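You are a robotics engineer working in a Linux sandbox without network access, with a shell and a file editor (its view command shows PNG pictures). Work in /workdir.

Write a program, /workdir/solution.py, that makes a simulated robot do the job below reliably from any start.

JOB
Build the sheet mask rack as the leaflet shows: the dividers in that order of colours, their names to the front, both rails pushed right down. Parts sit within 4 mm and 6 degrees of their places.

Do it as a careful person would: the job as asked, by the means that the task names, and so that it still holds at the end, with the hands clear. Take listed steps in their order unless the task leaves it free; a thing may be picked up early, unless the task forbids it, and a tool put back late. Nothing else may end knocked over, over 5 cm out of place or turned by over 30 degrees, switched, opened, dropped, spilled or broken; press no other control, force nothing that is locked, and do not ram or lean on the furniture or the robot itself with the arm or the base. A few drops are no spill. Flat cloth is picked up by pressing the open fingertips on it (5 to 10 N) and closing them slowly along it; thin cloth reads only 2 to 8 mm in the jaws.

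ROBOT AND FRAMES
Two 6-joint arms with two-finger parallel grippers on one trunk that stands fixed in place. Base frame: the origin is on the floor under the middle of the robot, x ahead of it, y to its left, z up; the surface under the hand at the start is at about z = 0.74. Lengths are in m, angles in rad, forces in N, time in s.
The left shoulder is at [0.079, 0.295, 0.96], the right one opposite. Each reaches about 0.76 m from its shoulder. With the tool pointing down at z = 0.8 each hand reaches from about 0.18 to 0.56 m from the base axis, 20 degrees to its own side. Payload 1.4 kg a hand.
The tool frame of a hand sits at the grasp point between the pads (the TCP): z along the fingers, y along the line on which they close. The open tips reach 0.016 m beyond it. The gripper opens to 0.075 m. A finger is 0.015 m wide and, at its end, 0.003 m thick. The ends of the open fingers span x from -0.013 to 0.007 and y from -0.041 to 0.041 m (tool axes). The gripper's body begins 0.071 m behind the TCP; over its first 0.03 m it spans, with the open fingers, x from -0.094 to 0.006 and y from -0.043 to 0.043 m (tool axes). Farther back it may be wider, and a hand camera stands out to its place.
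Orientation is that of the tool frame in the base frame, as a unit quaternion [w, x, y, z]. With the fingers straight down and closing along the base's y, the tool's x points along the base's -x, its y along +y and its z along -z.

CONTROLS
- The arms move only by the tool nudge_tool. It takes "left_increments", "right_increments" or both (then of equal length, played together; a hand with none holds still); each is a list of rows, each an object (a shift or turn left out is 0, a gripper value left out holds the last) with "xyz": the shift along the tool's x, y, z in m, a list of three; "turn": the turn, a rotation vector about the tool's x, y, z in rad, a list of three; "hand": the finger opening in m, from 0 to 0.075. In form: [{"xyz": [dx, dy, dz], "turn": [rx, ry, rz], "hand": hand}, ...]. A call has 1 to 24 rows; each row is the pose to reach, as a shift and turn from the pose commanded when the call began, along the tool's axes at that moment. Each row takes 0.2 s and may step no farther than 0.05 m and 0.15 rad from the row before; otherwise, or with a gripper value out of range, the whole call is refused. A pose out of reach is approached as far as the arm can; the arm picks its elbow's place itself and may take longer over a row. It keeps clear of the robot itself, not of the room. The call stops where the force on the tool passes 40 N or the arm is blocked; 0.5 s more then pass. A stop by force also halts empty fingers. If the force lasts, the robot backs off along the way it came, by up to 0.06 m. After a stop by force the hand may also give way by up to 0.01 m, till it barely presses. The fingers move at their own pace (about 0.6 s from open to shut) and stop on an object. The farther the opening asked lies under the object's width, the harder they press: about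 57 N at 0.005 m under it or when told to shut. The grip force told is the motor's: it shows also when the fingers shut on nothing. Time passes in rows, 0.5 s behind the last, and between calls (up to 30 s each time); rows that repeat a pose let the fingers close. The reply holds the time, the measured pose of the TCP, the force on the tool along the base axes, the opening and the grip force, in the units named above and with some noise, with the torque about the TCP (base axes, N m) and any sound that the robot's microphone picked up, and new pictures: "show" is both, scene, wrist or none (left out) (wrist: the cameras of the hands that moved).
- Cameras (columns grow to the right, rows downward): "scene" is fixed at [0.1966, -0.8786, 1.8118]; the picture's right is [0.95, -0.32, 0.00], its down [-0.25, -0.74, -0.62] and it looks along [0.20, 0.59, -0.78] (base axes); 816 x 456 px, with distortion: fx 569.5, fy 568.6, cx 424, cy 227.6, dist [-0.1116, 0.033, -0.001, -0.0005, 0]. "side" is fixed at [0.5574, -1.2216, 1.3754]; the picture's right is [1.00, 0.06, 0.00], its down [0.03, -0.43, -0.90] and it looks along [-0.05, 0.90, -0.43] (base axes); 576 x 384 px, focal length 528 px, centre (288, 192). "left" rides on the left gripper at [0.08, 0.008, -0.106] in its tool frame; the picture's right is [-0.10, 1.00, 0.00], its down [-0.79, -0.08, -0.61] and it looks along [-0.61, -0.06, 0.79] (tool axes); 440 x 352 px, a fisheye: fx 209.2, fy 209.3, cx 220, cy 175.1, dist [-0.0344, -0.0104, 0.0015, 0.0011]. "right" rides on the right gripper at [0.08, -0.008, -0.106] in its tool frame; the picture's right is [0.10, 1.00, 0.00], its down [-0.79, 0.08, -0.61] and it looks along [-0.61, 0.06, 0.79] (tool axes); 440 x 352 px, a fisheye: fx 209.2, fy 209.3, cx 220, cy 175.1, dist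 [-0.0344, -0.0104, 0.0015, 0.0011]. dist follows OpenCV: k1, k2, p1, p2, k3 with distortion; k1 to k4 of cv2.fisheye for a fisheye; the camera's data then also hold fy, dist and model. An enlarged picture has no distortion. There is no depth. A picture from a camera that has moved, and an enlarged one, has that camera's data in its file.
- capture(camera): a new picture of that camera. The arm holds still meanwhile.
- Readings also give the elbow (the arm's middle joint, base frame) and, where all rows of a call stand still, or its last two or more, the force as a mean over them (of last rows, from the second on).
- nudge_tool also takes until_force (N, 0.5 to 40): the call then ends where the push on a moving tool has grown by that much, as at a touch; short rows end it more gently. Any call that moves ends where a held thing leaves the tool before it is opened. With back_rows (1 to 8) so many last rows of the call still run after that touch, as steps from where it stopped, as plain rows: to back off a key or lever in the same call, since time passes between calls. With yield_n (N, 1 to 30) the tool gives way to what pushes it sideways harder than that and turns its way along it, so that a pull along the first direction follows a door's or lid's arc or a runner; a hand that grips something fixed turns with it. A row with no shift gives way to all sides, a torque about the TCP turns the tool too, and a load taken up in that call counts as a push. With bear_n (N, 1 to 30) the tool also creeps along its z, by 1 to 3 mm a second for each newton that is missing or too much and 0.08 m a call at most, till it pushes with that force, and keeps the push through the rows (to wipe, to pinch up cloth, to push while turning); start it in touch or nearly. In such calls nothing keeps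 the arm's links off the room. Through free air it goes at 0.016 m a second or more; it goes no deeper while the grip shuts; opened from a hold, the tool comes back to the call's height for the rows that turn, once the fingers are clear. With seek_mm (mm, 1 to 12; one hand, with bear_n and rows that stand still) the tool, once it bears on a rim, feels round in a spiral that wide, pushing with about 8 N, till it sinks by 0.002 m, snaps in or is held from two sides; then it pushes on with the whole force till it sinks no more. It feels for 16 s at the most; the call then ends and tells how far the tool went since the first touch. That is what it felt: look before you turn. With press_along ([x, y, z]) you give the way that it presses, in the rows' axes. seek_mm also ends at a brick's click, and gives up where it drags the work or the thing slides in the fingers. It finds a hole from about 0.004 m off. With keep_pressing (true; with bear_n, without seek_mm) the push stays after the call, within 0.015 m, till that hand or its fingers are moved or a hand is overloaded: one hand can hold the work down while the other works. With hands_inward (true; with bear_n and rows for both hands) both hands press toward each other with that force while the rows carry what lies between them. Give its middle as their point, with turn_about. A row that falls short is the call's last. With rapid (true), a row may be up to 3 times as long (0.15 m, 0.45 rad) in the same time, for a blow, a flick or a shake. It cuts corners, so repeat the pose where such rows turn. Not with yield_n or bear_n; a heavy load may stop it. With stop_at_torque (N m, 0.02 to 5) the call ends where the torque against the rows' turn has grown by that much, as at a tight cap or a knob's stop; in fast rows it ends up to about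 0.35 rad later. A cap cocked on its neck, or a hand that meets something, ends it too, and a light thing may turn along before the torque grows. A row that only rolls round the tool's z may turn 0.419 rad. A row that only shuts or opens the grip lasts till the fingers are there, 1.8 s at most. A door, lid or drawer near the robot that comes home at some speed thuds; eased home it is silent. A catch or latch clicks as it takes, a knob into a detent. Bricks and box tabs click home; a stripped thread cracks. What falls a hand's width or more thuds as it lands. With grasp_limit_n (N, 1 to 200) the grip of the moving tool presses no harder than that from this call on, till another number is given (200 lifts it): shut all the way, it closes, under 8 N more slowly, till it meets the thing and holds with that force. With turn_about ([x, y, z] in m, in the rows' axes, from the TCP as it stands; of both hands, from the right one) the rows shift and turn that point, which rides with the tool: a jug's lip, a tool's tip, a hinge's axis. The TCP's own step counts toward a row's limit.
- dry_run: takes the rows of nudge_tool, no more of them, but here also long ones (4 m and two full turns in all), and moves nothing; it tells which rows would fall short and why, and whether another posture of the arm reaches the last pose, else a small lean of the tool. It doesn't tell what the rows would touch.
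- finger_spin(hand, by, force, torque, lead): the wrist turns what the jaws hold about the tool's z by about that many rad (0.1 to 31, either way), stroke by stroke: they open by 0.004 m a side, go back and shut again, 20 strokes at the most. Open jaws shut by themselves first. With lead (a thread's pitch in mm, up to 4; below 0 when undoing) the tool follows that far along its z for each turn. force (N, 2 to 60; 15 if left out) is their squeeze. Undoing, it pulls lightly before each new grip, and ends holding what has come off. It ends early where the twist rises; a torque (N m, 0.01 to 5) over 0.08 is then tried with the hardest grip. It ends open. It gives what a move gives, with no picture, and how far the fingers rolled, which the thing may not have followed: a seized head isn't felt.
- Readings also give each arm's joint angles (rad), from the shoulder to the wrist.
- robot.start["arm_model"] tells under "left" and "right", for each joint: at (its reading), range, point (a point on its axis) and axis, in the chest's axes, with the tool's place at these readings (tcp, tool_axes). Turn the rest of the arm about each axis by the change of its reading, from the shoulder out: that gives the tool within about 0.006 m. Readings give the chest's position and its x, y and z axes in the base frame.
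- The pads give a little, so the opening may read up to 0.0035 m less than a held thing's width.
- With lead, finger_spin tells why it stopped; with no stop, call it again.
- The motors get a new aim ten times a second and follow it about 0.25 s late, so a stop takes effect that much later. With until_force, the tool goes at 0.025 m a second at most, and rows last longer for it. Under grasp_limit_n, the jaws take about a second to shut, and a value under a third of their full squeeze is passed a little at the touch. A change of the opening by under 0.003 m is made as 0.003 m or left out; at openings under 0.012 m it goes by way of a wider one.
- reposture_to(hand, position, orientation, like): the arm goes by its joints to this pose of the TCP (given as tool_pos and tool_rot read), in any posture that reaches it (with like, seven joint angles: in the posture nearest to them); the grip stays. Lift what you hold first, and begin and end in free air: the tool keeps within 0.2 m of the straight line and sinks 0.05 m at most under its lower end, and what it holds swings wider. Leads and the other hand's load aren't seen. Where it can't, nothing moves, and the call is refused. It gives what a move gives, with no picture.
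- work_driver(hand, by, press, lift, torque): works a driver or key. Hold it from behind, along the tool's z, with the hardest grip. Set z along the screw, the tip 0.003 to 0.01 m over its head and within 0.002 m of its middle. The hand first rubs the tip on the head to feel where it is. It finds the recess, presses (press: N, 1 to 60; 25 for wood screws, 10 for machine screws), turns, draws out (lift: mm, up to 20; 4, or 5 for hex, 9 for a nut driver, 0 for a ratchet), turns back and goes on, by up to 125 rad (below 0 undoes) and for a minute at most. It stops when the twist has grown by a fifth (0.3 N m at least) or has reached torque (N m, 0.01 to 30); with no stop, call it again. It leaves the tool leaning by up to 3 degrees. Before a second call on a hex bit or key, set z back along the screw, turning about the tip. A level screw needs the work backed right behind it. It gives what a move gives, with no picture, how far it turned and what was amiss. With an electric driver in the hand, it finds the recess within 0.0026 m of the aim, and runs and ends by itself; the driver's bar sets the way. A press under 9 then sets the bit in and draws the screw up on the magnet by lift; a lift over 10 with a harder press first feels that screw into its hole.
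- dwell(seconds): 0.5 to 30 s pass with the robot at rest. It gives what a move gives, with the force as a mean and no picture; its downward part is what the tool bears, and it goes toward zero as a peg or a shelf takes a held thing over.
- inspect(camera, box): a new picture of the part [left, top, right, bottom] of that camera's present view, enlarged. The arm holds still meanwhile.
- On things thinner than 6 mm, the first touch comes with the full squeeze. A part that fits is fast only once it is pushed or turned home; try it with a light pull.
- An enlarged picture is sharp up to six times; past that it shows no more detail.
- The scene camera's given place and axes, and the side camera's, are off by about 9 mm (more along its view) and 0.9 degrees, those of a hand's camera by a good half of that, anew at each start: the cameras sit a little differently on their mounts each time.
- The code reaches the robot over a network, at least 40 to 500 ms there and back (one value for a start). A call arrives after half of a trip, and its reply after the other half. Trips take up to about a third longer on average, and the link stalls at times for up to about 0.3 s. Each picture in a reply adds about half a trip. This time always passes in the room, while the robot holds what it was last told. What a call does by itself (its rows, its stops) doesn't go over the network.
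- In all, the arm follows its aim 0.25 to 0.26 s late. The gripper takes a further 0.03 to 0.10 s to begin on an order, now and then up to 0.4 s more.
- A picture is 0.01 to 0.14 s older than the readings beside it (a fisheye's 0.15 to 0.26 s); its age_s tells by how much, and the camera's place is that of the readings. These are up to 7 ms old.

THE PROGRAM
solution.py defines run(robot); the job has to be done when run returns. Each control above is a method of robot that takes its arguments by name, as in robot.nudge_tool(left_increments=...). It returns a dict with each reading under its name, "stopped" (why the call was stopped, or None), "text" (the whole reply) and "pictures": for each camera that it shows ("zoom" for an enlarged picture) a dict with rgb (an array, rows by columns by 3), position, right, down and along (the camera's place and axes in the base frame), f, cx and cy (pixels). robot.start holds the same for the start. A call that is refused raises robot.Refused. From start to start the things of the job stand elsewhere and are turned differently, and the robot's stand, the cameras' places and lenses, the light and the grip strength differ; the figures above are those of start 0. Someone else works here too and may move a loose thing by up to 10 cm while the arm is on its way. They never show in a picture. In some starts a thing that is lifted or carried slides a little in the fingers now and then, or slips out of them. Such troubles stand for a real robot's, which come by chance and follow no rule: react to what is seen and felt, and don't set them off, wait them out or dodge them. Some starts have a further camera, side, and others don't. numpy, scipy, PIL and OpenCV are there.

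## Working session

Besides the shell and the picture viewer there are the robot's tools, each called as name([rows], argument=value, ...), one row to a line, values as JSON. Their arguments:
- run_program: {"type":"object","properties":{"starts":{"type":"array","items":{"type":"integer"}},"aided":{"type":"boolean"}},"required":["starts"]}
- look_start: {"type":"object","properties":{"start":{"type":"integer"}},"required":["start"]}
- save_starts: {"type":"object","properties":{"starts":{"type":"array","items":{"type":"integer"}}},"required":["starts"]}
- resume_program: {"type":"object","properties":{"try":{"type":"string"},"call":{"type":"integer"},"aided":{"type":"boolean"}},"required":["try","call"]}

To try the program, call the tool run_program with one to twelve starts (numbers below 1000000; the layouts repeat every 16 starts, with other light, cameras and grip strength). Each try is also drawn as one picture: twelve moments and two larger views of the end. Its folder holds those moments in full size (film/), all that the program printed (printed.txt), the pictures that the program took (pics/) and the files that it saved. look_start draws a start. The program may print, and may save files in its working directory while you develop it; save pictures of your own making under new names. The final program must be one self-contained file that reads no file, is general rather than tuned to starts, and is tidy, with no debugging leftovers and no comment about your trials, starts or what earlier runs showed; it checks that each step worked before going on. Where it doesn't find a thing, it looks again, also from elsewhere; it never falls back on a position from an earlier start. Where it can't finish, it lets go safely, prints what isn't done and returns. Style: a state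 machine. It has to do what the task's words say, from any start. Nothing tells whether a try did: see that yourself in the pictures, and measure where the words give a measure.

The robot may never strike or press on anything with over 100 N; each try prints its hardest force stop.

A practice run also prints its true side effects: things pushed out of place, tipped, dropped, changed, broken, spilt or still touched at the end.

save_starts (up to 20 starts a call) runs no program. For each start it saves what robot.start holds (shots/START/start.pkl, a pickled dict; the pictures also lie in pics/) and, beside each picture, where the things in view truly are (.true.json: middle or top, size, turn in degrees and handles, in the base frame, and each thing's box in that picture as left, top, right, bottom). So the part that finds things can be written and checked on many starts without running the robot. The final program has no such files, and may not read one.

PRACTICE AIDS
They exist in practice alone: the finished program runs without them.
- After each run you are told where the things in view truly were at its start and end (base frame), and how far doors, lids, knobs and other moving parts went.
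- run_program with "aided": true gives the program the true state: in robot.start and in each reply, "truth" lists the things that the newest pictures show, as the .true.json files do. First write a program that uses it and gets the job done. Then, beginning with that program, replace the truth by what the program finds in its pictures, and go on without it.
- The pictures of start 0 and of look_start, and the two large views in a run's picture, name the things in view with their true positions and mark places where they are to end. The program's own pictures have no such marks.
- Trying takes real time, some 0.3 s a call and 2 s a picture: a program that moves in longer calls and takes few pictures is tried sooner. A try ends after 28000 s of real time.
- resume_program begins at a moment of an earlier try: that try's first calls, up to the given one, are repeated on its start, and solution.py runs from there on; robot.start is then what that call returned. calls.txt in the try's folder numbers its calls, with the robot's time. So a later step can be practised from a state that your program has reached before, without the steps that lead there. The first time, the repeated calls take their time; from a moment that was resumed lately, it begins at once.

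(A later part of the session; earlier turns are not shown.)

```bash
cd /workdir && cat src/f_planner.py
```

```text
# ---------------------------------------------------------------------------------- planning

# The gap beyond which more room is no better, and the room that the robot keeps between its arms' rods.
FAR, GUARDS = 50 * MM, np.array([42, 42, 20, 20]) * MM
HAND_CORNERS = np.array([(0, 0, 50), (100, 0, -120), (-96, 0, -64)]) * MM


def clearance(cell, arm, poses, opening=None, loaded=True, ignore=(), table=True):
    """For each pose of the hand, the gap between the arm with its load and all else, up to FAR."""
    poses = np.array(poses)
    gaps = [arm.own_gap(poses)] if table else []
    width = arm.width if opening is None else opening
    movers = [(arm.hand.shape, np.eye(4))] + [(f.shape, frame(EY * f.shape.side * width / 2)) for f in arm.fingers]
    if arm.load and loaded:
        movers.append((arm.load.shape, arm.load.local))
    others = [body for body in cell.bodies()
              if not (body.rides_on(arm.hand) or body in ignore or isinstance(body.shape, BlockShape))]
    cloud = np.vstack([transform(body.rest_pose, body.shape.surface) for body in others])
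    guarded = np.concatenate([np.full(len(body.shape.surface), isinstance(body.shape, ROBOT)) for body in others])
    solids = [body for body in others if not isinstance(body.shape, Board)]
    other = cell.other(arm)
    rods = [] if other.hand in ignore else other.rods(other.pose[None])

    def room(points, own_guard=0.0):
        """The distance from points to the table, the leaflet, the robot's body and the other arm."""
        height = points[..., 2] - TABLE
        leaflet = (cell.leaflet_foot - points[..., 0]) * np.cos(LEAFLET_LEAN) + height * np.sin(LEAFLET_LEAN)
        fixed = [height, leaflet, *(block.distance(points) for block in (PLATFORM, SHOULDERS, MAST))] if table else []
        return np.minimum.reduce(fixed + [rod_distance(points, *rod) - max(guard, own_guard) for rod, guard in zip(rods, GUARDS)])

    for shape, local in movers:
        placed = poses @ local
        inner = transform(invert(placed), cloud)
        near = ((inner > shape.low - FAR) & (inner < shape.high + FAR)).all(-1)
        distances = np.full(near.shape, FAR)
        distances[near] = shape.distance(inner[near])
        points = transform(placed, shape.surface[::3] if isinstance(shape, Board) else shape.surface)
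        gaps += [distances.min(1), room(points).min(1)]
        for body in solids:
            inner = transform(invert(body.pose), points)
            near = ((inner > body.shape.low - FAR) & (inner < body.shape.high + FAR)).all(-1)
            distances = np.full(near.shape, FAR)
            distances[near] = body.shape.distance(inner[near])
            gaps.append(distances.min(1))
    for (a, b, radius), guard in zip(arm.rods(poses), GUARDS):
        gaps.append(rod_distance(cloud[::2], a[:, None], b[:, None], radius + guard * guarded[::2]).min(1))
        gaps.append(room(np.linspace(a, b, 4), guard).min(0) - radius)
    return np.minimum.reduce(gaps)


def swing(arm, a, b, spacing=18 * MM):
    """The poses from a to b when all joints turn evenly."""
    (start, end), _ = arm.solve([a, b])
    probe = transform(arm.kinematics.forward(np.linspace(start, end, 9))[0], HAND_CORNERS)
    length = np.linalg.norm(np.diff(probe, axis=0), axis=2).max(1).sum()
    return np.concatenate([arm.poses_at(np.linspace(start, end, int(length / spacing) + 2))[1:-1], [b]])


def detours(cell, arm, pose, count):
    """A few free poses round about this one, well spread."""
    inward = unit(np.r_[arm.kinematics.column - pose[:2, 3], 0])
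    ways = [EZ, inward, unit(np.cross(pose[:3, 1], EZ))]
    shifts = lattice([0, 0.04, 0.08, 0.13, 0.19], [0, 0.05, 0.11], [-0.17, -0.08, 0, 0.08, 0.17]) @ ways
    shifts = np.vstack([shifts[1:], -0.05 * pose[:3, 2], -0.1 * pose[:3, 2]])
    poses = np.array([shifted(pose, shift) for shift in shifts])
    poses = poses[arm.solve(poses)[1] > 8 * MM]
    if not len(poses):
        return []
    places = poses[:, :3, 3] - pose[:3, 3]
    merits = clearance(cell, arm, poses) - 0.15 * np.linalg.norm(places * [1, 1, 0.4], axis=1)
    chosen = []
    for _ in range(min(count, len(poses))):
        chosen.append(merits.argmax())
        merits -= 0.06 * np.exp(-(np.linalg.norm(places - places[chosen[-1]], axis=1) / 0.06) ** 2)
    return list(poses[chosen])


def stand_off(cell, arm, pose):
    """A pose near this one that is safe even before the hand has had a look."""
    poses = [pose @ frame(EZ * -back * MM) for back in (15, 35, 55)] + detours(cell, arm, pose, 3)
    gaps, reach = clearance(cell, arm, poses), arm.solve(poses)[1]
    return poses[np.argmax(np.minimum(gaps, 12 * MM + 4 * arm.doubt_at(pose)[0]) - (reach < 8 * MM))]


def route(cell, arm, goal):
    """A way to the goal that keeps well clear of everything, by a lazy search over detours."""
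    least_gap = min(2 * MM, clearance(cell, arm, [arm.pose, goal]).min() - 0.5 * MM)
    least_reach = min(2 * MM, arm.solve([arm.pose])[1][0] - 1 * MM)

    def price(poses):
        gaps = clearance(cell, arm, poses)
        if (gaps < least_gap).any() or (arm.solve(poses)[1] < least_reach).any():
            return np.inf
        return len(poses) + 3 + (30 * (1 - gaps / FAR) ** 3 + 150 * (1 - gaps / FAR) ** 12).sum()

    direct = swing(arm, arm.pose, goal)
    if price(direct) < 2 * len(direct) + 3:
        return direct
    nodes = [arm.pose, goal]
    for pose, count in ((arm.pose, 6), (goal, 6), (direct[len(direct) // 2], 4)):
        nodes += detours(cell, arm, pose, count)
    corners = transform(np.array(nodes), HAND_CORNERS)
    steps = np.linalg.norm(corners[:, None] - corners, axis=3).max(2) / (18 * MM) + 3
    costs, ways = steps * (1 - np.eye(len(nodes))), {}
    while True:
        total, before = dijkstra(costs, indices=0, return_predecessors=True)
        if total[1] == np.inf:
            return None
        legs = [(before[1], 1)]
        while legs[0][0]:
            legs.insert(0, (before[legs[0][0]], legs[0][0]))
        if all(leg in ways for leg in legs):
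            return np.concatenate([ways[leg] for leg in legs])
        for a, b in legs:
            if (a, b) not in ways:
                ways[a, b] = swing(arm, nodes[a], nodes[b])
                costs[a, b] = price(ways[a, b])


def overview(arm, place):
    """The pose within reach from which the camera best looks down on this place of the table."""
    trials = lattice(range(-160, 81, 20), range(-120, 121, 30), range(-30, 31, 10), (0, -10, -20))
    poses = np.array([frame([*place, TABLE] + np.array([x, y, 0]) * MM, np.array([roll, pitch, 0]) * DEG)
                      @ tool_pose([-0.025, 0, 0.24], np.pi, 0) for x, y, roll, pitch in trials])
    poses[:, 2, 3] = np.maximum(poses[:, 2, 3], 0.965)
    able = (arm.solve(poses)[1] > 10 * MM) & (poses[:, 0, 3] > 0.26)
    return poses[np.argmin(np.linalg.norm(trials * [1, 1, 1.5, 2], axis=1) + 1000 * ~able)]


def vantage(cell, arm, points, normal, visits=(), stand=None):
    """Poses from which the arm's camera sees the points on a face at a slant, the best first.

    They keep clear of the other hand, also at the poses that it is to visit, and the robot
    should hide little of the stand from them.
    """
    middle, mount, other = points.mean(0), invert(arm.camera.local), cell.other(arm)
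    bearing, turns = np.arctan2(normal[1], normal[0]), [-150, -120, *range(-75, 76, 15), 120, 150]
    poses, merits = [], []
    for turn, rise, distance, roll in lattice(turns, (28, 40, 52, 64), (0.25, 0.3, 0.36, 0.45), range(0, 360, 30)):
        eye = frame(middle, EZ * (bearing + turn * DEG)) @ frame(turn=-EY * rise * DEG) @ frame(EX * distance)
        poses.append(eye @ from_axes([0, 0, 0], EY, -EZ, -EX) @ frame(turn=EZ * roll * DEG) @ frame(turn=-EX * 22 * DEG) @ mount)
        merits.append(-((abs(turn) - 20) / 45) ** 2 - ((rise - 36) / 25) ** 2 - 4 * distance)
    poses, merits = np.array(poses), np.array(merits)
    joints, reach = arm.solve(poses)
    merits += cell.whims(len(poses)) - 0.15 * np.abs(joints - arm.solve([arm.pose])[0]).max(1)
    ranked, order = best_few(np.where(reach > 20 * MM, merits, -np.inf), len(poses)), np.zeros(0, int)
    while len(ranked) and len(order) < 30:
        some, ranked, gaps = ranked[:400], ranked[400:], FAR
        for visit in (other.pose, *visits):
            with other.hand.imagined_at(visit):
                gaps = np.minimum(gaps, clearance(cell, arm, poses[some]))
        merits[some] -= 7 * (1 - gaps / FAR)
        order = np.r_[order, some[gaps > 15 * MM]]
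    order = order[best_few(merits[order], 60)]
    others = [body for body in cell.bodies()
              if not body.rides_on(arm.hand) and body.distance(middle) > 0]
    sights = [(points, others)]
    if stand:
        sights.append((transform(stand.pose, stand.shape.face), [body for body in others if isinstance(body.shape, ROBOT)]))
    for i, (sight, screens) in itertools.product(order, sights):
        eye = (poses[i] @ arm.camera.local)[:3, 3]
        merits[i] -= 4 * np.mean(np.any([body.blocks(eye, sight, 0.0) for body in screens], axis=0))
    return list(poses[order[np.argsort(-merits[order])]])


def fingertip_poses(places):
    """Poses of the hand with its tips at each (x, y, z), for a heading and a lean in degrees."""
    return np.array([tool_pose(place[:3] * MM, *place[3:] * DEG) @ frame([-1 * MM, 0, -16 * MM]) for place in places])


@cache
def grips_for(part):
    """Places of the hand in the part's frame, and how good a hold each gives."""
    if part.is_rail:
        places = lattice([0], GROOVES[1:] + 14, [14.5], [-90, 90], [-40, -20, 0, 20])
        return fingertip_poses(places), -0.5 * (places[:, 1] / 70) ** 2 - 0.3 * ((places[:, 4] - 20) / 40) ** 2
    places = lattice(range(-45, 46, 15), np.arange(46, 125, 10), range(-75, 31, 15), [-90, 90])
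    poses = np.array([tool_pose([0, y * MM, z * MM], heading * DEG, lean * DEG) for y, z, lean, heading in places])
    slide = np.arange(0, 60) * MM
    pad = transform(poses, [0, 0, 8 * MM])[:, None]
    hold = np.minimum(*((part.shape.face_distance(pad + slide[:, None] * way) < -3 * MM).cumprod(1).sum(1)
                        for way in (EZ, -poses[:, None, :3, 2])))
    palm = transform(invert(poses), part.shape.surface)
    free = PalmShape().distance(palm).min(1) > 10 * MM
    merits = np.minimum(hold, 42) / 25 - (places[:, 0] / 70) ** 2 - 0.5 * ((places[:, 2] + 25) / 50) ** 2
    keep = free & (hold >= 18)
    return poses[keep], merits[keep]


def rescue_grips(part):
    """Two families of grips on a fallen part, with their merits.

    One is across its edges, the tips down to its lower face; the other on its faces, from any side.
    """
    up, (half, _, _) = np.sign(part.pose[2, 0]), part.shape.high
    lying = frame([-up * half, 0, part.shape.end_height / 2], EY * up * np.pi / 2)
    spots, leans, tilts = (GROOVES[1:] + 14, [-20, 0, 20], [-12, 0, 12]) if part.is_rail else ([-77, 77], [-10, 0, 10], [0])
    places = lattice([0], spots, [0.5], [-90, 90], leans, tilts)
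    tilted = np.array([frame(EZ * abs(tilt) * 0.4 * MM, EY * tilt * DEG) for tilt in places[:, 5]])
    yield lying @ tilted @ fingertip_poses(places[:, :5]), -np.abs(places[:, 4:]) @ [0.015, 0.15] - (not part.is_rail)
    grips, holds = grips_for(part)
    flipped = frame(EZ * part.shape.high[2], EX * np.pi) @ grips
    free = PalmShape().distance(transform(invert(flipped), part.shape.surface)).min(1) > 10 * MM
    free &= part.is_rail | (part.shape.face_distance(flipped[:, :3, 3]) < -10 * MM)
    yield np.vstack([grips, flipped[free]]), np.r_[holds, holds[free] - 0.5]


ENOUGH_REACH = 12 * MM
HANDS_APART = 25 * MM
HANDOVER_COST, REGRIP_COST = 2, 5


def reach_at(arm, poses, backs):
    """The reach that is left at each grasp, just above it, and backed off from it."""
    return np.minimum.reduce([arm.solve(p)[1] for p in (poses, shifted(poses, EZ * 30 * MM), backs)])


def rate(cell, arm, body, place, grips, opening, leeway=0.0, spare=0.0):
    """How well the hand can take or leave a body at a place by each grip; minus infinity where it can't.

    Leeway eases what is asked of gaps and reach; spare asks for so much more reach.
    """
    poses, backs = place @ grips, place @ body.shape.backed_off(grips)
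    reach = reach_at(arm, poses, backs)
    merits = np.full(len(poses), -np.inf)
    able = reach > ENOUGH_REACH - 2.5 * leeway + spare
    if able.any():
        other = cell.other(arm)
        ignore = [body, other.hand, *other.fingers]
        gap = np.minimum(*(clearance(cell, arm, stage[able], opening, False, ignore) for stage in (poses, backs)))
        merits[able] = np.where(gap > 1 * MM - leeway, 0, -np.inf) - 1.5 * (1 - np.minimum(gap / (9 * MM), 1)) ** 2 \
            - 1.5 * (1 - np.minimum(reach[able] / (50 * MM), 1)) ** 2
    return merits + cell.whims(len(poses))


def best_few(merits, count):
    order = np.argsort(-merits)[:count]
    return order[merits[order] > -np.inf]


def hand_gaps(grips, others):
    """The gap between two hands on one part, for each pair of their grips."""
    shapes = [(PalmShape(), np.eye(4))] + [(FingerShape(s), frame(EY * s * 8 * MM)) for s in (-1, 1)]
    cloud = np.vstack([transform(local, shape.surface) for shape, local in shapes])

    def one_way(a, b):
        points = transform(invert(a)[:, None] @ b[None], cloud)
        return np.minimum.reduce([shape.distance(points - local[:3, 3]).min(-1) for shape, local in shapes[:2]])

    return np.minimum(one_way(grips, others), one_way(others, grips).T)


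def passing_on(grips, takes, taking):
    """For each grip, the other hand's best merit among those of its grips that keep clear of it."""
    best = best_few(taking, 100)
    if not len(best):
        return np.full(len(grips), -np.inf)
    return np.where(hand_gaps(grips, takes[best]) > HANDS_APART + 10 * MM, taking[best], -np.inf).max(1)


@cache
def meeting_poses(any_way):
    """Poses of a part for a handover, about upright or turned any way, and how awkward each is."""
    turns = (lattice(range(0, 360, 15), range(-90, 91, 15), range(-60, 61, 20)) if any_way else
             lattice([-20, 0, 20], [-40, -20, 0], range(-45, 46, 15)))
    turned = np.array([frame(turn=turn) for turn in Rotation.from_euler("ZYX", turns, degrees=True).as_rotvec()])
    places = lattice([0.33, 0.40, 0.47], [-0.08, 0, 0.08], [0.93, 0.99])
    return np.vstack([shifted(turned, place) for place in places]), np.tile(np.abs(turns[:, int(any_way):]).sum(1) / 60, len(places))


def meeting(cell, part, giver, grip, take, any_way):
    """A pose of the part in which both hands can hold it with these grips, if there is one."""
    taker, (poses, awkward) = cell.other(giver), meeting_poses(any_way)

    def best(reach, count):
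        return best_few(np.where(reach > 18 * MM, np.minimum(reach, 60 * MM) / (15 * MM) - awkward, -np.inf), count)

    likely = best(np.minimum(giver.kinematics.inverse(poses @ grip)[1], taker.kinematics.inverse(poses @ take)[1]) + 10 * MM, 400)
    if not len(likely):
        return None
    poses, awkward = poses[likely], awkward[likely]
    grip_back, take_back = part.shape.backed_off(np.array([grip, take]))
    reach = np.minimum(reach_at(giver, poses @ grip, poses @ grip_back), reach_at(taker, poses @ take, poses @ take_back))
    for pose in poses[best(reach, 12)]:
        gaps = []
        for arm, own, other in ((taker, [take, take_back], grip), (giver, [grip, grip_back], take)):
            with cell.other(arm).hand.imagined_at(pose @ other):
                gaps.append(clearance(cell, arm, pose @ own, part.opening_for(own[0]), False, [part]))
        if np.min(gaps) > HANDS_APART:
            return pose
    return None


def choose_handover(cell, part, giver, grip, taking, any_way=False):
    """The other hand's grip and the part's pose for a handover, given that hand's merits for its grips."""
    takes = grips_for(part)[0][best_few(taking, 150)]
    for take in takes[hand_gaps(grip[None], takes)[0] > HANDS_APART][:25] if len(takes) else ():
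        place = meeting(cell, part, giver, grip, take, any_way)
        if place is not None:
            return take, place
    return None


def choose_grasp(cell, part, picking, setting, staging):
    """The best hand and grip for a pick, given how each hand rates each grip for each step.

    The same hand sets the part, or hands it over, or stands it in the front groove to grip it anew.
    """
    grips, options = grips_for(part)[0], []
    regrip = max(merits.max() for merits in setting.values()) - REGRIP_COST
    for arm in picking:
        direct, taking = picking[arm] + setting[arm], setting[cell.other(arm)]
        for merits in (direct, picking[arm] + staging[arm] + regrip):
            options += [(merits[i], arm, i, False) for i in best_few(merits, 1)]
        if picking[arm].max() + taking.max() - HANDOVER_COST > direct.max():
            picks = best_few(picking[arm], 120)
            options += [(picking[arm][i] + merit - HANDOVER_COST, arm, i, True)
                        for i, merit in zip(picks, passing_on(grips[picks], grips, taking))]
    for i in best_few(np.array([option[0] for option in options]), 150):
        _, arm, pick, handed_over = options[i]
        if not handed_over or choose_handover(cell, part, arm, grips[pick], setting[cell.other(arm)]):
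            return arm, grips[pick]
    return None
```

```bash
cd /workdir && cat src/a_geometry.py src/b_shapes.py
```

```text
"""Builds the sheet mask rack.

The hand cameras keep a model of the table up to date by fitting the parts' edges to their
pictures. The right hand sets every part while the left hand watches from the side; parts from
the left tray are handed over first. Every part's frame has x to the back, y to the left, z up.
"""
import itertools
from collections import Counter
from contextlib import contextmanager, suppress
from functools import cache
from operator import itemgetter

import cv2
import numpy as np
from scipy.optimize import linear_sum_assignment
from scipy.sparse.csgraph import dijkstra
from scipy.spatial.transform import Rotation

MM = 0.001
DEG = np.pi / 180
EX, EY, EZ = np.eye(3)
TABLE = 0.74


# ---------------------------------------------------------------------------------- geometry

def frame(position=(0, 0, 0), turn=(0, 0, 0)):
    """The pose with this position and rotation vector."""
    pose = np.eye(4)
    pose[:3, :3] = Rotation.from_rotvec(turn).as_matrix()
    pose[:3, 3] = position
    return pose


def from_axes(position, *axes):
    u, _, vt = np.linalg.svd(np.column_stack(axes))
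    pose = frame(position)
    pose[:3, :3] = u @ vt
    return pose


def invert(pose):
    return np.linalg.inv(pose)


def transform(pose, points):
    """Points through one pose, or through each of a stack of poses."""
    points = np.asarray(points, float)
    origin = pose[..., :3, 3] if points.ndim == 1 else pose[..., None, :3, 3]
    return points @ np.swapaxes(pose[..., :3, :3], -1, -2) + origin


def difference(a, b):
    """Shift and turn that lead from pose a to pose b, along a's axes."""
    step = invert(a) @ b
    return np.r_[step[:3, 3], Rotation.from_matrix(step[:3, :3]).as_rotvec()]


def moved(pose, step):
    return pose @ frame(step[:3], step[3:])


def shifted(pose, shift):
    """The pose shifted along the room's axes."""
    return frame(shift) @ pose


def unit(vectors):
    return vectors / np.maximum(np.linalg.norm(vectors, axis=-1, keepdims=True), 1e-12)


def upright(pose):
    """The pose with its z axis set straight up."""
    left = unit(pose[:3, 1] * [1, 1, 0])
    return from_axes(pose[:3, 3], np.cross(left, EZ), left, EZ)


def spread(shift, turn):
    """Six standard deviations, given in millimetres and degrees."""
    return np.r_[np.broadcast_to(shift, 3) * MM, np.broadcast_to(turn, 3) * DEG]


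def tool_pose(position, heading, lean):
    """Fingers down, the camera's side towards heading, the tips swung away from it by lean."""
    return frame(position, EZ * heading) @ frame(turn=EY * lean) @ frame(turn=EX * np.pi)


# ------------------------------------------------------------------------------------ shapes

OUTLINE, DARK, SEAM = range(3)
EDGE_STEP = 4 * MM
BACK_OFF = frame(EZ * -45 * MM)


def box_distance(points, low, high):
    beyond = np.maximum(np.multiply(low, MM) - points, points - np.multiply(high, MM))
    return np.linalg.norm(np.maximum(beyond, 0), axis=-1) + np.minimum(beyond.max(-1), 0)


def rod_distance(points, a, b, radius):
    along = b - a
    share = np.clip(((points - a) * along).sum(-1) / (along * along).sum(-1), 0, 1)
    return np.linalg.norm(points - a - share[..., None] * along, axis=-1) - radius


def lattice(*axes):
    return np.array(list(itertools.product(*axes)), float)


def by_edges(grip):
    """Whether a hand at this place in a flat part's frame pinches its edges rather than its faces."""
    return np.abs(grip[..., 0, 1]) < 0.7


class Shape:
    """A rigid form: edges to look for, a signed distance and points on its surface.

    Measures are given in millimetres and kept in metres.
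    """

    def __init__(self, low, high):
        self.low, self.high = np.multiply(low, MM), np.multiply(high, MM)
        self.edges = np.zeros((0, 14))
        self.surface = self.face = np.zeros((0, 3))

    def add_edge(self, a, b, face, other_face, kind=OUTLINE, weight=1.0):
        a, b = np.multiply(a, MM), np.multiply(b, MM)
        length = np.linalg.norm(b - a)
        count = max(1, round(length / EDGE_STEP))
        points = a + (np.arange(count)[:, None] + 0.5) / count * (b - a)
        rest = np.r_[(b - a) / count, face, other_face, kind, weight]
        self.edges = np.vstack([self.edges, np.c_[points, np.tile(rest, (count, 1))]])

    def add_loop(self, corners, face, kind=OUTLINE, weight=1.0, inward=False):
        """The edges round a face; the corners run anticlockwise about the face's normal."""
        corners = np.asarray(corners, float)
        for a, b in zip(corners, np.roll(corners, -1, 0)):
            side = unit(np.cross(b - a, face))
            self.add_edge(a, b, face, -side if inward else side, kind, weight)

    def backed_off(self, grips):
        """The poses from which the hand goes straight to these grips on the shape."""
        return grips @ BACK_OFF


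class Board(Shape):
    """A flat part: an outline in y and z, with a thickness along x."""

    CELL, BORDER = 0.5, 30

    def __init__(self, outline, thickness):
        self.outline = outline = np.array(outline, float)
        half = thickness / 2
        super().__init__([-half, *outline.min(0)], [half, *outline.max(0)])
        self.end_height = outline[outline[:, 0] == outline[:, 0].max(), 1].max() * MM
        self.add_loop(np.insert(outline, 0, half, 1), EX)
        self.add_loop(np.insert(outline, 0, -half, 1)[::-1], -EX)
        sides = unit(np.cross(np.insert(np.roll(outline, -1, 0) - outline, 0, 0, 1), EX))
        for corner, before, after in zip(outline, np.roll(sides, 1, 0), sides):
            if np.cross(before, after)[0] > 0.5:
                self.add_edge([-half, *corner], [half, *corner], before, after)
        self.origin = outline.min(0) - self.BORDER
        mask = np.zeros(((np.ptp(outline, axis=0) + 2 * self.BORDER) / self.CELL).astype(int)[::-1], np.uint8)
        cv2.fillPoly(mask, [np.round((outline - self.origin) / self.CELL).astype(np.int32)], 1)
        outside, inside = (cv2.distanceTransform(m, cv2.DIST_L2, 5) for m in (1 - mask, mask))
        self.field = (outside - inside + 0.5) * self.CELL * MM
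        grid = lattice([0], np.arange(-96, 97, 12) * MM, np.arange(6, 135, 12) * MM)
        rim = self.edges[self.edges[:, 6] > 0.9, :3][::2] * [0, 1, 1]
        self.face = grid[self.face_distance(grid) < -2 * MM]
        self.surface = np.vstack([rim, self.face])

    def face_distance(self, points):
        cell = (points[..., 1:] / MM - self.origin) / self.CELL
        index = np.clip(np.round(cell), 0, np.array(self.field.shape[::-1]) - 1).astype(int)
        return self.field[index[..., 1], index[..., 0]] + np.abs(cell - index).max(-1).round() * self.CELL * MM

    def distance(self, points):
        return np.maximum(np.abs(points[..., 0]) - self.high[0], self.face_distance(points))

    def jaws(self, grip):
        """For a grip on the faces or across the edges: the axis it closes along, and the two sides on that."""
        return (EZ, np.array([0, self.end_height])) if by_edges(grip) else (EX, np.array([self.low[0], self.high[0]]))

    def backed_off(self, grips):
        """Back along the fingers or straight up, whichever takes them off the faces sooner."""
        ways = np.stack([-grips[:, :3, 2], np.tile(EZ, (len(grips), 1))], 1)
        shifts = np.hstack([ways * step * MM for step in range(45, 131, 5)])
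        outline = transform(grips, FingerShape.RIM)
        free = self.face_distance(outline[:, None] + shifts[:, :, None]).min(2) > 6 * MM
        poses = grips.copy()
        poses[:, :3, 3] += shifts[np.arange(len(grips)), free.argmax(1) * ~by_edges(grips)]
        return poses


def plate_shape(shoulder, tab=None):
    side = [(79, 0), (79, 70), (73, 70), (73, 62), (60, 62), (60, 68), (58, 72),
            (58, shoulder - 4), (54, shoulder)]
    top = [] if tab is None else [(tab + 19, shoulder), (tab + 17, shoulder + 18),
                                  (tab - 17, shoulder + 18), (tab - 19, shoulder)]
    return Board(side + top + [(-y, z) for y, z in side[::-1]], 4)


GROOVES = np.arange(84, -85, -28)


def rail_shape():
    notch = [(-5.3, 0), (-2.35, 4.5), (-2.35, 11), (2.35, 11), (2.35, 4.5), (5.3, 0)]
    teeth = [(y + dy, z) for y in GROOVES[::-1] for dy, z in notch]
    return Board([(-97, 4.5), (-94, 0)] + teeth + [(94, 0), (97, 4.5), (97, 23), (-97, 23)], 12)


class BaseShape(Shape):
    # Where plates stand, the height of its outline, and where a fingertip can pull and push it.
    SLOTS, FLOOR, TOP = GROOVES * MM, 7 * MM, 23 * MM
    HOOKS = np.vstack([(-84, 0, 16), lattice([-28, 0], [0], [18])]) * MM, np.array([(-110, 0, 12)]) * MM

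    def __init__(self):
        super().__init__([-104, -90, 0], [104, 90, 23])
        corners = np.array([(104, 90), (-104, 90), (-104, -90), (104, -90)])
        self.add_loop(np.insert(corners, 2, 23, 1), EZ, weight=1.5)
        self.add_loop(np.insert(corners, 2, 0, 1)[::-1], -EZ, weight=0.5)
        for x, side in itertools.product(GROOVES, (-1, 1)):
            wall = x + side * 2.35
            self.add_edge([wall, -78, 21.5], [wall, 78, 21.5], EZ, -side * EX, DARK, 0.7)
            self.add_edge([x - 2, side * 80, 21.5], [x + 2, side * 80, 21.5], EZ, -side * EY, DARK, 2)
        self.surface = lattice(np.linspace(-104, 104, 12), np.linspace(-90, 90, 10), [23]) * MM
        self.face = lattice(GROOVES[1:] + 14, range(-70, 71, 20), [23]) * MM

    def distance(self, points):
        return box_distance(points, [-104, -90, -50], [104, 90, 21.4])


class TrayShape(Shape):
    """A tray with its slotted block, which is taken to span the slots that were seen in use."""

    SLOTS, FLOOR, TOP = np.array([105, 60, 15, -30]) * MM, 4 * MM, 12 * MM
    HOOKS = np.array([[(-131, 0, 7.5)], [(131, 0, 7.5)]]) * MM

    def __init__(self, used=frozenset()):
        super().__init__([-140, -115, 0], [140, 115, 20])
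        self.used = used
        self.add_loop(self.ring(0, 12), EZ)
        self.add_loop(self.ring(2.5, 12), EZ, SEAM, 0.5, inward=True)
        self.add_loop(self.ring(0, 0)[::-1], -EZ, weight=0.5)
        self.surface = self.edges[self.edges[:, 12] == SEAM, :3][::3]
        self.face = lattice(range(-125, 126, 25), [-100, -85, -60, 60, 85, 100], [4]) * MM
        if not used:  # Plates that are not known yet may hide the middle of the rear rim.
            self.edges = self.edges[(self.edges[:, 0] < 100 * MM) | (np.abs(self.edges[:, 1]) > 100 * MM)]
        front, back = min(used or self.SLOTS) / MM - 13, max(used or self.SLOTS) / MM + 13
        self.block = [front, -51, 0], [back, 51, 16.8]
        for height in (4, 19) if used else ():
            self.add_loop([(back, 51, height), (front, 51, height), (front, -51, height), (back, -51, height)], EZ, SEAM)
        for x, side in itertools.product(used, (-1, 1)):
            wall = x / MM + side * 2.5
            self.add_edge([wall, -49, 17], [wall, 49, 17], EZ, -side * EX, DARK)

    @staticmethod
    def ring(inset, height, radius=12):
        angles = np.radians(np.repeat([0, 90, 180, 270], 3) + np.tile([0, 45, 90], 4))
        centres = np.repeat([(1, 1), (-1, 1), (-1, -1), (1, -1)], 3, 0) * [140 - radius, 115 - radius]
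        return np.insert(centres + (radius - inset) * np.c_[np.cos(angles), np.sin(angles)], 2, height, 1)

    def distance(self, points):
        dish = np.maximum(box_distance(points, [-139, -114, -50], [139, 114, 12]),
                          -box_distance(points, [-137, -112, 4], [137, 112, 90]))
        return np.minimum(dish, box_distance(points, *self.block))


class FingerShape(Shape):
    """One finger, its pad at y = 0 and its back on the given side."""

    PROFILE = np.array([(-96, -55), (-75, -51), (-57, -43), (-45, -32), (-5, 16)])
    BACK = np.array([(-53, 25.5), (-15, 8), (16, 3.3)])
    RIM = np.vstack([np.linspace([-5, 0, 16], [-57, 0, -43], 6), np.linspace([7, 0, 16], [7, 0, -40], 4)]) * MM

    def __init__(self, side):
        super().__init__([-96, min(0, 26 * side), -64], [7, max(0, 26 * side), 16])
        self.side = side
        outline = [([6, 0.8, 14.7], [6, 2.2, 14.7], -EZ, 6), ([6, 2.35, 13], [7, 6.4, -13], -EY, 1.5),
                   ([7, 6.4, -13], [8.5, 20.8, -50], -EY, 0.7), ([-9, -0.4, 13], [-48, 1.9, -30], EY, 0.5)]
        mirror = np.array([1, side, 1])
        for a, b, dark_side, weight in outline:
            self.add_edge(a * mirror, b * mirror, unit(EX - EZ), dark_side * mirror, DARK, weight)
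        profile = np.vstack([self.PROFILE, [(-25, -8), (7, 16), (7, -15), (7, -53)]])
        thickness = np.interp(profile[:, 1], *self.BACK.T)
        self.surface = np.vstack([np.insert(profile, 1, y, 1) for y in (0, side * thickness)]) * MM

    def distance(self, points):
        x, y, z = np.moveaxis(points / MM, -1, 0)
        profile = np.maximum.reduce([x - 7, -96 - x, z - 16, -64 - z,
                                     0.7 * (z - np.interp(x, *self.PROFILE.T))])
        across = np.maximum(-self.side * y, 0.92 * (self.side * y - np.interp(z, *self.BACK.T)))
        return np.maximum(profile, across) * MM


class PalmShape(Shape):
    """The gripper's body with its motors and the camera on its stalk."""

    RODS = np.array([[-44, 0, -100, -44, 0, -175], [-82, 0, -90, -82, 0, -106],
                     [-20, 0, -126, 80, 0, -126], [89, -3, -121, 89, 3, -121]]).reshape(4, 2, 3) * MM
    RADII = np.array([33, 14, 6, 17]) * MM

    def __init__(self):
        super().__init__([-96, -42, -208], [106, 42, -64])
        self.surface = np.vstack([lattice([-96, -44, 7], [-42, 0, 42], [-88, -64]),
                                  lattice([-72, -16], [-20, 20], [-120, -155, -190]),
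                                  lattice([77, 103], [-15, 15], [-135, -108]),
                                  [(20, 0, -126), (50, 0, -126)]]) * MM

    def distance(self, points):
        rods = [rod_distance(points, a, b, radius) for (a, b), radius in zip(self.RODS, self.RADII)]
        return np.minimum.reduce(rods + [box_distance(points, [-96, -42, -88], [7, 42, -64])])


class BlockShape(Shape):
    """A plain piece of the robot."""

    def distance(self, points):
        return box_distance(points, self.low / MM, self.high / MM)


ROBOT = (FingerShape, PalmShape, BlockShape)
PLATFORM = BlockShape([-60, -420, 800], [176, 420, 856])
SHOULDERS, MAST = BlockShape([-300, -420, 0], [130, 420, 925]), BlockShape([-300, -120, 0], [-10, 120, 1600])


class Body:
    """A thing of the model, placed relative to the body that carries it."""

    def __init__(self, name, shape=None, colour=None, parent=None, local=np.eye(4)):
        self.name, self.shape, self.colour = name, shape, colour
        self.parent, self.local = parent, local

    @property
    def pose(self):
        return self.local if self.parent is None else self.parent.pose @ self.local

    @property
    def rest_pose(self):
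        """The pose that counts for keeping clear of it."""
        return self.pose

    @contextmanager
    def imagined_at(self, local):
        before, self.local = self.local, local
        try:
            yield
        finally:
            self.local = before

    def attach(self, parent):
        self.local = self.pose if parent is None else invert(parent.pose) @ self.pose
        self.parent = parent

    def distance(self, points):
        return self.shape.distance(transform(invert(self.pose), points))

    def rides_on(self, body):
        return self is body or (self.parent is not None and self.parent.rides_on(body))

    def blocks(self, eye, points, margin):
        """Which of the points this body hides from the eye."""
        into = invert(self.pose)
        eye = transform(into, eye)
        rays = transform(into, points) - eye
        rays[rays == 0] = 1e-9
        near, far = (self.shape.low - margin - eye) / rays, (self.shape.high + margin - eye) / rays
        enter = np.maximum(np.minimum(near, far).max(1), 0.04 / np.linalg.norm(rays, axis=1))
        leave = np.minimum(np.maximum(near, far).min(1), 1 - 2 * MM / np.linalg.norm(rays, axis=1))
        hit = enter < leave
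        steps = np.linspace(enter[hit], leave[hit], 8 if isinstance(self.shape, Board) else 24)
        hit[hit] = (self.shape.distance(eye + steps[..., None] * rays[hit]) < margin).any(0)
        return hit


def places_of(*bodies):
    return {body: body.local for body in bodies}


def restore(places):
    for body, local in places.items():
        body.local = local


def keep_best(trials):
    """Restores the places of the best of these (score, places) pairs and returns its score."""
    score, places = max(trials, key=itemgetter(0))
    restore(places)
    return score
```

```bash
cd /workdir && cat t57.py && cat rp.py && cat dev/wrap.py && cat summ.sh && ls runs | tail -30 && cat drops.py
```

```text
from rp import *
import _dev
def cands(run,n):
    R=Replay(run);cell=R.cell
    c=R.at(n,True);O=_dev._objects(R.job)
    a,k=c[2];arm,part,stand=[O[x[1]] for x in a[:3]]
    sup=_dev.support
    def spy(v,o,t):
        r=sup(v,o,t)
        if t==[part]: print('  ',R.n,part.fallen,part.pose[:3,3]/MM,part.pose[2,:3],'%.0f %.2f'%r)
        return r
    _dev.support=spy
    try: cell.find_loose(arm,part,stand,a[3])
    finally: _dev.support=sup
for a in sys.argv[1:]: print(a);cands(a.split(':')[0],int(a.split(':')[1]))
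"""offline replay of looks. python3 rp.py RUN call... -> v/a.png with overlays of the re-run looks that contain those calls"""
import glob,sys,time,pickle,os
_s=''.join(open(f).read() for f in sorted(glob.glob('/workdir/src/*.py')))+open('/workdir/dev/wrap.py').read()
import os as _os;_t='/workdir/_dev.%d'%_os.getpid();open(_t,'w').write(_s+"\n_STOP_AFTER=''\n_RESUME=None\n");_os.replace(_t,'/workdir/_dev.py')
import _dev
from _dev import *
from mont import mont
def rundir(r): return sorted(glob.glob(f'/workdir/runs/{r}*'))[0]
class Replay:
    class Refused(Exception): pass
    def __init__(s,run):
        s.dir=rundir(run);s.log=pickle.load(open(s.dir+'/log.pkl','rb'));s.start=s.log['start'];s.n=0
        for k in('left','right'): s.start['pictures'][k]['rgb']=np.zeros((352,440,3),np.uint8)
        s.job=Job(s);s.cell=s.job.cell
        keys=[(n,k) for n,(_,_,r) in sorted(s.log['calls'].items()) for k in sorted(r.get('pictures') or {})]
        files=sorted(glob.glob(s.dir+'/pics/*.png'),key=lambda f:(int(os.path.basename(f).split('_')[0]),f))
        s.files=dict(zip(keys,files[len(files)-len(keys):] if not os.path.exists(s.dir+'/log.bad') else [f for f in files if not os.path.basename(f).startswith('000_')]))
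    def reply(s,n):
        name,kw,r=s.log['calls'][n];r=dict(r)
        if r.get('pictures'):
            r['pictures']={k:dict(p,rgb=cv2.imread(s.files[n,k])[:,:,::-1].copy()) for k,p in r['pictures'].items()}
        return r
    def __getattr__(s,name):
        def call(**kw):
            s.n+=1;assert s.log['calls'][s.n][0]==name,(s.n,name,s.log['calls'][s.n][0]);return s.reply(s.n)
        return call
    def at(s,n,looks=None):
        """the last snapshot taken before call n"""
        c=[x for x in s.log['snaps'] if x[0]<n and (looks is None or x[1].startswith('cell.')==looks)][-1]
        _dev._restore(s.job,c[3]);s.n=c[0]
        for a in s.cell.arms.values():
            _,(end,),_=a.rods(a.pose[None])[-1];al=unit(transform(invert(a.pose),end)-a.kinematics.wrist)
            a.motor.local=from_axes(a.kinematics.wrist,al,np.cross(EZ,al),EZ)
        return c
    def relook(s,n):
        c=s.at(n,True);O=_dev._objects(s.job)
        dec=lambda v:[dec(x) for x in v] if isinstance(v,list) else O[v[1]] if isinstance(v,tuple) and v[0]=='@ref' else v
        a,k=c[2];views=[];view=s.cell.view
        def spy(*b,**c): views.append(view(*b,**c));return views[-1]
        s.cell.view=spy
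        try: res=getattr(s.cell,c[1][5:])(*[dec(x) for x in a],**k)
        finally: del s.cell.view
        return c[1],res,views
    def overlay(self,v,**k):
        B=self.cell.bodies();return _dev._draw(v,B,[b for b in B if not isinstance(b.shape,(PalmShape,BlockShape)) and not (isinstance(b.shape,FingerShape) and b.parent is not v.camera.parent)],**k)
if __name__=='__main__':
    R=Replay(sys.argv[1]);ims=[]
    for n in map(int,sys.argv[2:]):
        name,res,views=R.relook(n);print(n,name,bool(res))
        ims+=[R.overlay(v) for v in views]
    mont(ims,'/workdir/v/a.png',2 if len(ims)<5 else 3,760 if len(ims)<5 else 600)


# ======== development only ========
import pickle as _pk, time as _time, traceback as _tb, copy as _copy
np.set_printoptions(precision=2, suppress=True, linewidth=220)


def _objects(job):
    c = job.cell
    named = {"job": job, "cell": c, "base": c.base}
    for b in [*c.trays.values(), *c.parts]:
        named[b.name] = b
    for a in c.arms.values():
        named.update({a.side + " arm": a, a.hand.name: a.hand, a.camera.name: a.camera,
                      a.side + " motor": a.motor, a.side + " f0": a.fingers[0], a.side + " f1": a.fingers[1]})
    return named


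def _snapshot(job):
    named = _objects(job); ids = {id(o): n for n, o in named.items()}
    def enc(v):
        if id(v) in ids: return ("@ref", ids[id(v)])
        if isinstance(v, Counter): return ("@counter", [(enc(k), x) for k, x in v.items()])
        if isinstance(v, list): return [enc(x) for x in v]
        if isinstance(v, set): return ("@set", [enc(x) for x in v])
        if isinstance(v, dict): return ("@dict", [(enc(k), enc(x)) for k, x in v.items()])
        if isinstance(v, tuple) and v and id(v[0]) in ids: return ("@tuple", [enc(x) for x in v])
        if isinstance(v, View) or callable(v): return None
        return _copy.deepcopy(v)
    skip = {"robot", "shape", "kinematics", "lens", "seat", "wide", "narrow", "depth", "waiting", "Refused", "random", "failures", "platform"}
    snap = {n: {k: enc(v) for k, v in vars(o).items() if k not in skip and not callable(v)} for n, o in named.items()}
    for t in job.cell.trays.values():
        snap[t.name]["slots_seen_used"] = enc(set(t.shape.used))
    return snap


def _restore(job, snap):
    named = _objects(job)
    def dec(v):
        if isinstance(v, tuple) and len(v) == 2 and isinstance(v[0], str):
            if v[0] == "@ref": return named[v[1]]
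            if v[0] == "@counter": return Counter({dec(k): x for k, x in v[1]})
            if v[0] == "@tuple": return tuple(dec(x) for x in v[1])
            if v[0] == "@set": return {dec(x) for x in v[1]}
            if v[0] == "@dict": return {dec(k): dec(x) for k, x in v[1]}
        if isinstance(v, list): return [dec(x) for x in v]
        return _copy.deepcopy(v)
    for n, d in snap.items():
        for k, v in d.items():
            if k != "touch" and not callable(getattr(named[n], k, None)): setattr(named[n], k, dec(v))
    for t in job.cell.trays.values():
        used = frozenset(vars(t).pop("slots_seen_used", ()))
        if used != t.shape.used: t.shape = TrayShape(used)


def _strip(reply):
    r = dict(reply)
    if r.get("pictures"):
        r["pictures"] = {k: {a: b for a, b in p.items() if a != "rgb"} for k, p in r["pictures"].items()}
    return r


class _Recorder:
    def __init__(s, robot):
        s.real, s.start, s.Refused = robot, robot.start, robot.Refused
        s.log = {"start": _strip(robot.start), "calls": {}, "snaps": []}
        s.n, s.truth, s.t = 0, {}, 0
        s.note(robot.start)

    def note(s, r):
        t = r.get("truth")
        if t:
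            s.truth = t
        s.t = r.get("t", s.t)

    def __getattr__(s, name):
        def call(**kw):
            r = getattr(s.real, name)(**kw)
            s.n += 1
            s.log["calls"][s.n] = (name, kw, _strip(r))
            s.note(r)
            far = [k for k in r if "out of reach" in k or "clear of" in k]
            if r["stopped"] or far or r.get("heard"):
                print("   call", s.n, "STOP" if r["stopped"] else "", (r["stopped"] or "")[:80], far and (far, r[far[0]]) or "", r.get("heard", ""))
            return r
        return call


def _draw(view, bodies, targets, s=2, gain=1.3):
    im = cv2.resize(np.clip(view.rgb[:, :, ::-1] * gain, 0, 255).astype(np.uint8), None, fx=s, fy=s, interpolation=cv2.INTER_CUBIC)
    for t in targets:
        tr = Traces(view, t, bodies)
        if not len(tr.weight): continue
        o, st = tr.search(8); ok = agreement(o, st, np.zeros(len(o)), 1.0).max(1) / 0.25
        for p, k, g in zip(tr.pixels, tr.kind, ok):
            c = (0, 255, 0) if g > .6 else (0, 255, 255) if g > .3 else (0, 0, 255)
            if k == SEAM: c = (255, 255, 0) if g > .5 else (255, 0, 255)
            cv2.circle(im, tuple(np.round(((p + .5) * s - .5) * 16).astype(int)), 12, c, -1, cv2.LINE_AA, 4)
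    return im


def _desc(g):
    return 'y%+.0f z%.0f h%+d l%+.0f' % (g[1, 3] * 1e3, g[2, 3] * 1e3, np.sign(g[1, 0]), np.degrees(np.arcsin(-g[2, 0])))


def _instrument(job, rec):
    """Snapshots and one line of print for every state and look."""
    cell = job.cell
    def wrap_state(name):
        inner = getattr(job, name)
        def state(*a, **k):
            rec.log["snaps"].append((rec.n, name, (), _snapshot(job)))
            if name == "next_part" and _STOP_AFTER and job.part and job.part.placed and job.part.name.startswith(_STOP_AFTER):
                return None
            if name == "recover" and (cell.setbacks > 3 or rec.n > 1100):
                print("dev: gave up"); return None
            held = job.part and isinstance(getattr(job.part.parent, "shape", None), PalmShape)
            print("%3d t%.0f cpu%.0f %s %s %s %s" % (rec.n, rec.t, _time.process_time(), name.upper(), job.part.name if job.part else "", job.arm.side if job.arm else "",
                  _desc(invert(job.part.local)) if held else _desc(job.grasp) if name == "pick" else
                  {s.name: round(d / MM) for s, d in job.pulls.items()} if name == "draw_nearer" else ""), flush=True)
            return inner(*a, **k)
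        state.__name__ = name
        setattr(job, name, state)
    for name in _STATES:
        if hasattr(job, name): wrap_state(name)
    def wrap_look(name):
        inner = getattr(cell, name)
        def look(*a, **k):
            names = {id(o): n for n, o in _objects(job).items()}
            enc = lambda v: [enc(x) for x in v] if isinstance(v, list) else ("@ref", names[id(v)]) if id(v) in names else v
            rec.log["snaps"].append((rec.n, "cell." + name, ([enc(x) for x in a], k), _snapshot(job)))
            before = {b: b.pose for b in [cell.base, *cell.trays.values(), *(x.hand for x in cell.arms.values())]}
            loads = {x.load: x.load.local for x in cell.arms.values() if x.load}
            views, view = [], cell.view
            def spy(*b, **c):
                views.append(view(*b, **c)); return views[-1]
            cell.view = spy
            try: result = inner(*a, **k)
            finally: del cell.view
            msg = "      %d %s %s" % (rec.n, name, "ok" if result or name == "find_loose" and a[1].known else "-" if name == "take_stock" else "FAIL")
            for b, p in before.items():
                d = difference(p, b.pose)
                if np.abs(d).max() > 1e-6: msg += " %s %.1f/%.1f" % (b.name.replace("left ", "L").replace("right ", "R"), np.linalg.norm(d[:3]) / MM, np.linalg.norm(d[3:]) / DEG)
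            for b, p in loads.items():
                d = difference(p, b.local); msg += " load %.1f/%.1f" % (np.linalg.norm(d[:3]) / MM, np.linalg.norm(d[3:]) / DEG)
            if name != "calibrate":
                targets = [b for b in cell.bodies() if not isinstance(b.shape, ROBOT)]
                for v in views[-2 if name == "look" else -1:]:
                    stand = [x for x in a if isinstance(x, Body)]
                    if name == 'find_loose': msg += ' at ' + str(a[1].pose[:3, 3] / MM) + ' up ' + str(a[1].pose[2, :3]); stand = [a[1]]
                    if stand: msg += " [%s %.0f %.2f]" % (v.camera.name[0], *support([v], cell.bodies(), cell.fixtures(stand[0])))
                    for b in loads: msg += " (%.0f %.2f)" % support([v], cell.bodies(), [b])
            if job.part and job.part.known and name == "look" and a[1] is cell.base:
                msg += " off " + str(difference(cell.base.pose @ job.part.seat, job.part.pose) / spread(1, 1))
            if name == "look" and a[1] is cell.base and all(p.placed for p in cell.plates):
                msg += " sway " + " ".join("%.1f" % s for s in cell.sways() / MM)
            print(msg, flush=True)
            return result
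        setattr(cell, name, look)
    for name in _LOOKS:
        if hasattr(cell, name): wrap_look(name)


_STATES = ("survey next_part plan pick carry hand_over approach align insert release press verify search draw_nearer recover regain "
           "tidy_up look_over straighten put_back retrieve finish").split()
_LOOKS = "calibrate locate take_stock look look_at_load find_loose".split()


def run(robot):
    rec = _Recorder(robot)
    if _RESUME:
        old = _pk.load(open(_RESUME[0] + "/log.pkl", "rb"))
        rec.start = old["start"]; rec.log["start"] = old["start"]; rec.n = _RESUME[1]
        for k, p in rec.start["pictures"].items():
            if k in ("left", "right"): p["rgb"] = np.zeros((352, 440, 3), np.uint8)
    job = Job(rec)
    _instrument(job, rec)
    import sys as _sys
    out, _sys.stdout = _sys.stdout, open("trace.txt", "w")
    try:
        if _RESUME:
            n, name, _, snap = [s for s in old["snaps"] if s[0] == _RESUME[1] and not s[1].startswith("cell.")][0]
            _restore(job, snap)
            survey, first = job.survey, getattr(job, _RESUME[2] if len(_RESUME) > 2 else name)
            def once():
                job.survey = survey
                return first
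            job.survey = once
        job.run()
    except Exception:
        print(_tb.format_exc())
    finally:
        rec.log["snaps"].append((rec.n, "end", (), _snapshot(job)))
        _pk.dump(rec.log, open("log.pkl", "wb"))
        _sys.stdout.close(); _sys.stdout = out
        import re as _re
        lines = open("trace.txt").read().splitlines()
        for l in [l for l in lines if not _re.match(r"\s*(\d+ (t\d|\w+ (ok|-))|call \d+ STOP stopped in row \d+ \(\w+ hand\): the force on the tool changed)", l)][-8:]: print(l[:130])
#!/bin/bash
# summ.sh RUN : oddities of each start's trace
for d in runs/$1*; do echo "== $d $(tail -2 $d/trace.txt | tr '\n' ' ' | cut -c1-90)"; grep -v "^ *[0-9]* t[0-9]* cpu\| ok\|take_stock -\|STOP stopped in row [0-9]* ([a-z]* hand): the force on the tool changed\|rack is built" $d/trace.txt | cut -c1-150 | head -${2:-14}; grep -c "" /dev/null >/dev/null; grep -o "DRAW_NEARER.*\|PUT_BACK.*\|STRAIGHTEN\|HAND_OVER\|SEARCH.*" $d/trace.txt | sed 's/ *$//' | sort | uniq -c | tr -s ' ' | tr '\n' ';'; echo; done
031_start92
032_start60
032_start77
032_start8
032_start85
032_start89
032_start90
032_start94
032_start95
032_start96
032_start97
032_start98
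032_start99
033_start99
034_start99
035_start99
036_start99
037_start99
038_start100
038_start101
038_start102
038_start103
038_start104
038_start105
038_start106
038_start107
038_start108
038_start109
038_start110
038_start111
import sys,pickle,glob,numpy as np
tot=0
for d in sorted(glob.glob('/workdir/runs/0*')):
    try: L=pickle.load(open(d+'/log.pkl','rb'))
    except Exception: continue
    if not isinstance(L,dict): continue
    calls=L['calls']
    if not calls or min(calls)>1: continue
    picks=sum(1 for s in L['snaps'] if s[1]=='carry');tot+=picks
    for n,(name,kw,r) in calls.items():
        if r.get('stopped') and 'left the tool' in r['stopped']:
            side='left' if 'left_increments' in kw else 'right'
            st=[s for s in L['snaps'] if s[0]<n and not s[1].startswith('cell.')][-1]
            # last grip call
            g=max(k for k in calls if k<n and any(row.get('hand')==0 for row in calls[k][1].get(side+'_increments',[])))
            p0=np.array(calls[g][2][side+'_tool_pos']);p1=np.array(r[side+'_tool_pos'])
            print(d[-12:],n,st[1],st[3]['job']['part'],side,'since grip: calls',n-g,'t %.1f'%(r['t']-calls[g][2]['t']),'shift',((p1-p0)*1e3).round(),'w0',calls[g][2][side+'_grip_width'],r['stopped'][:18])
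print(tot)
```

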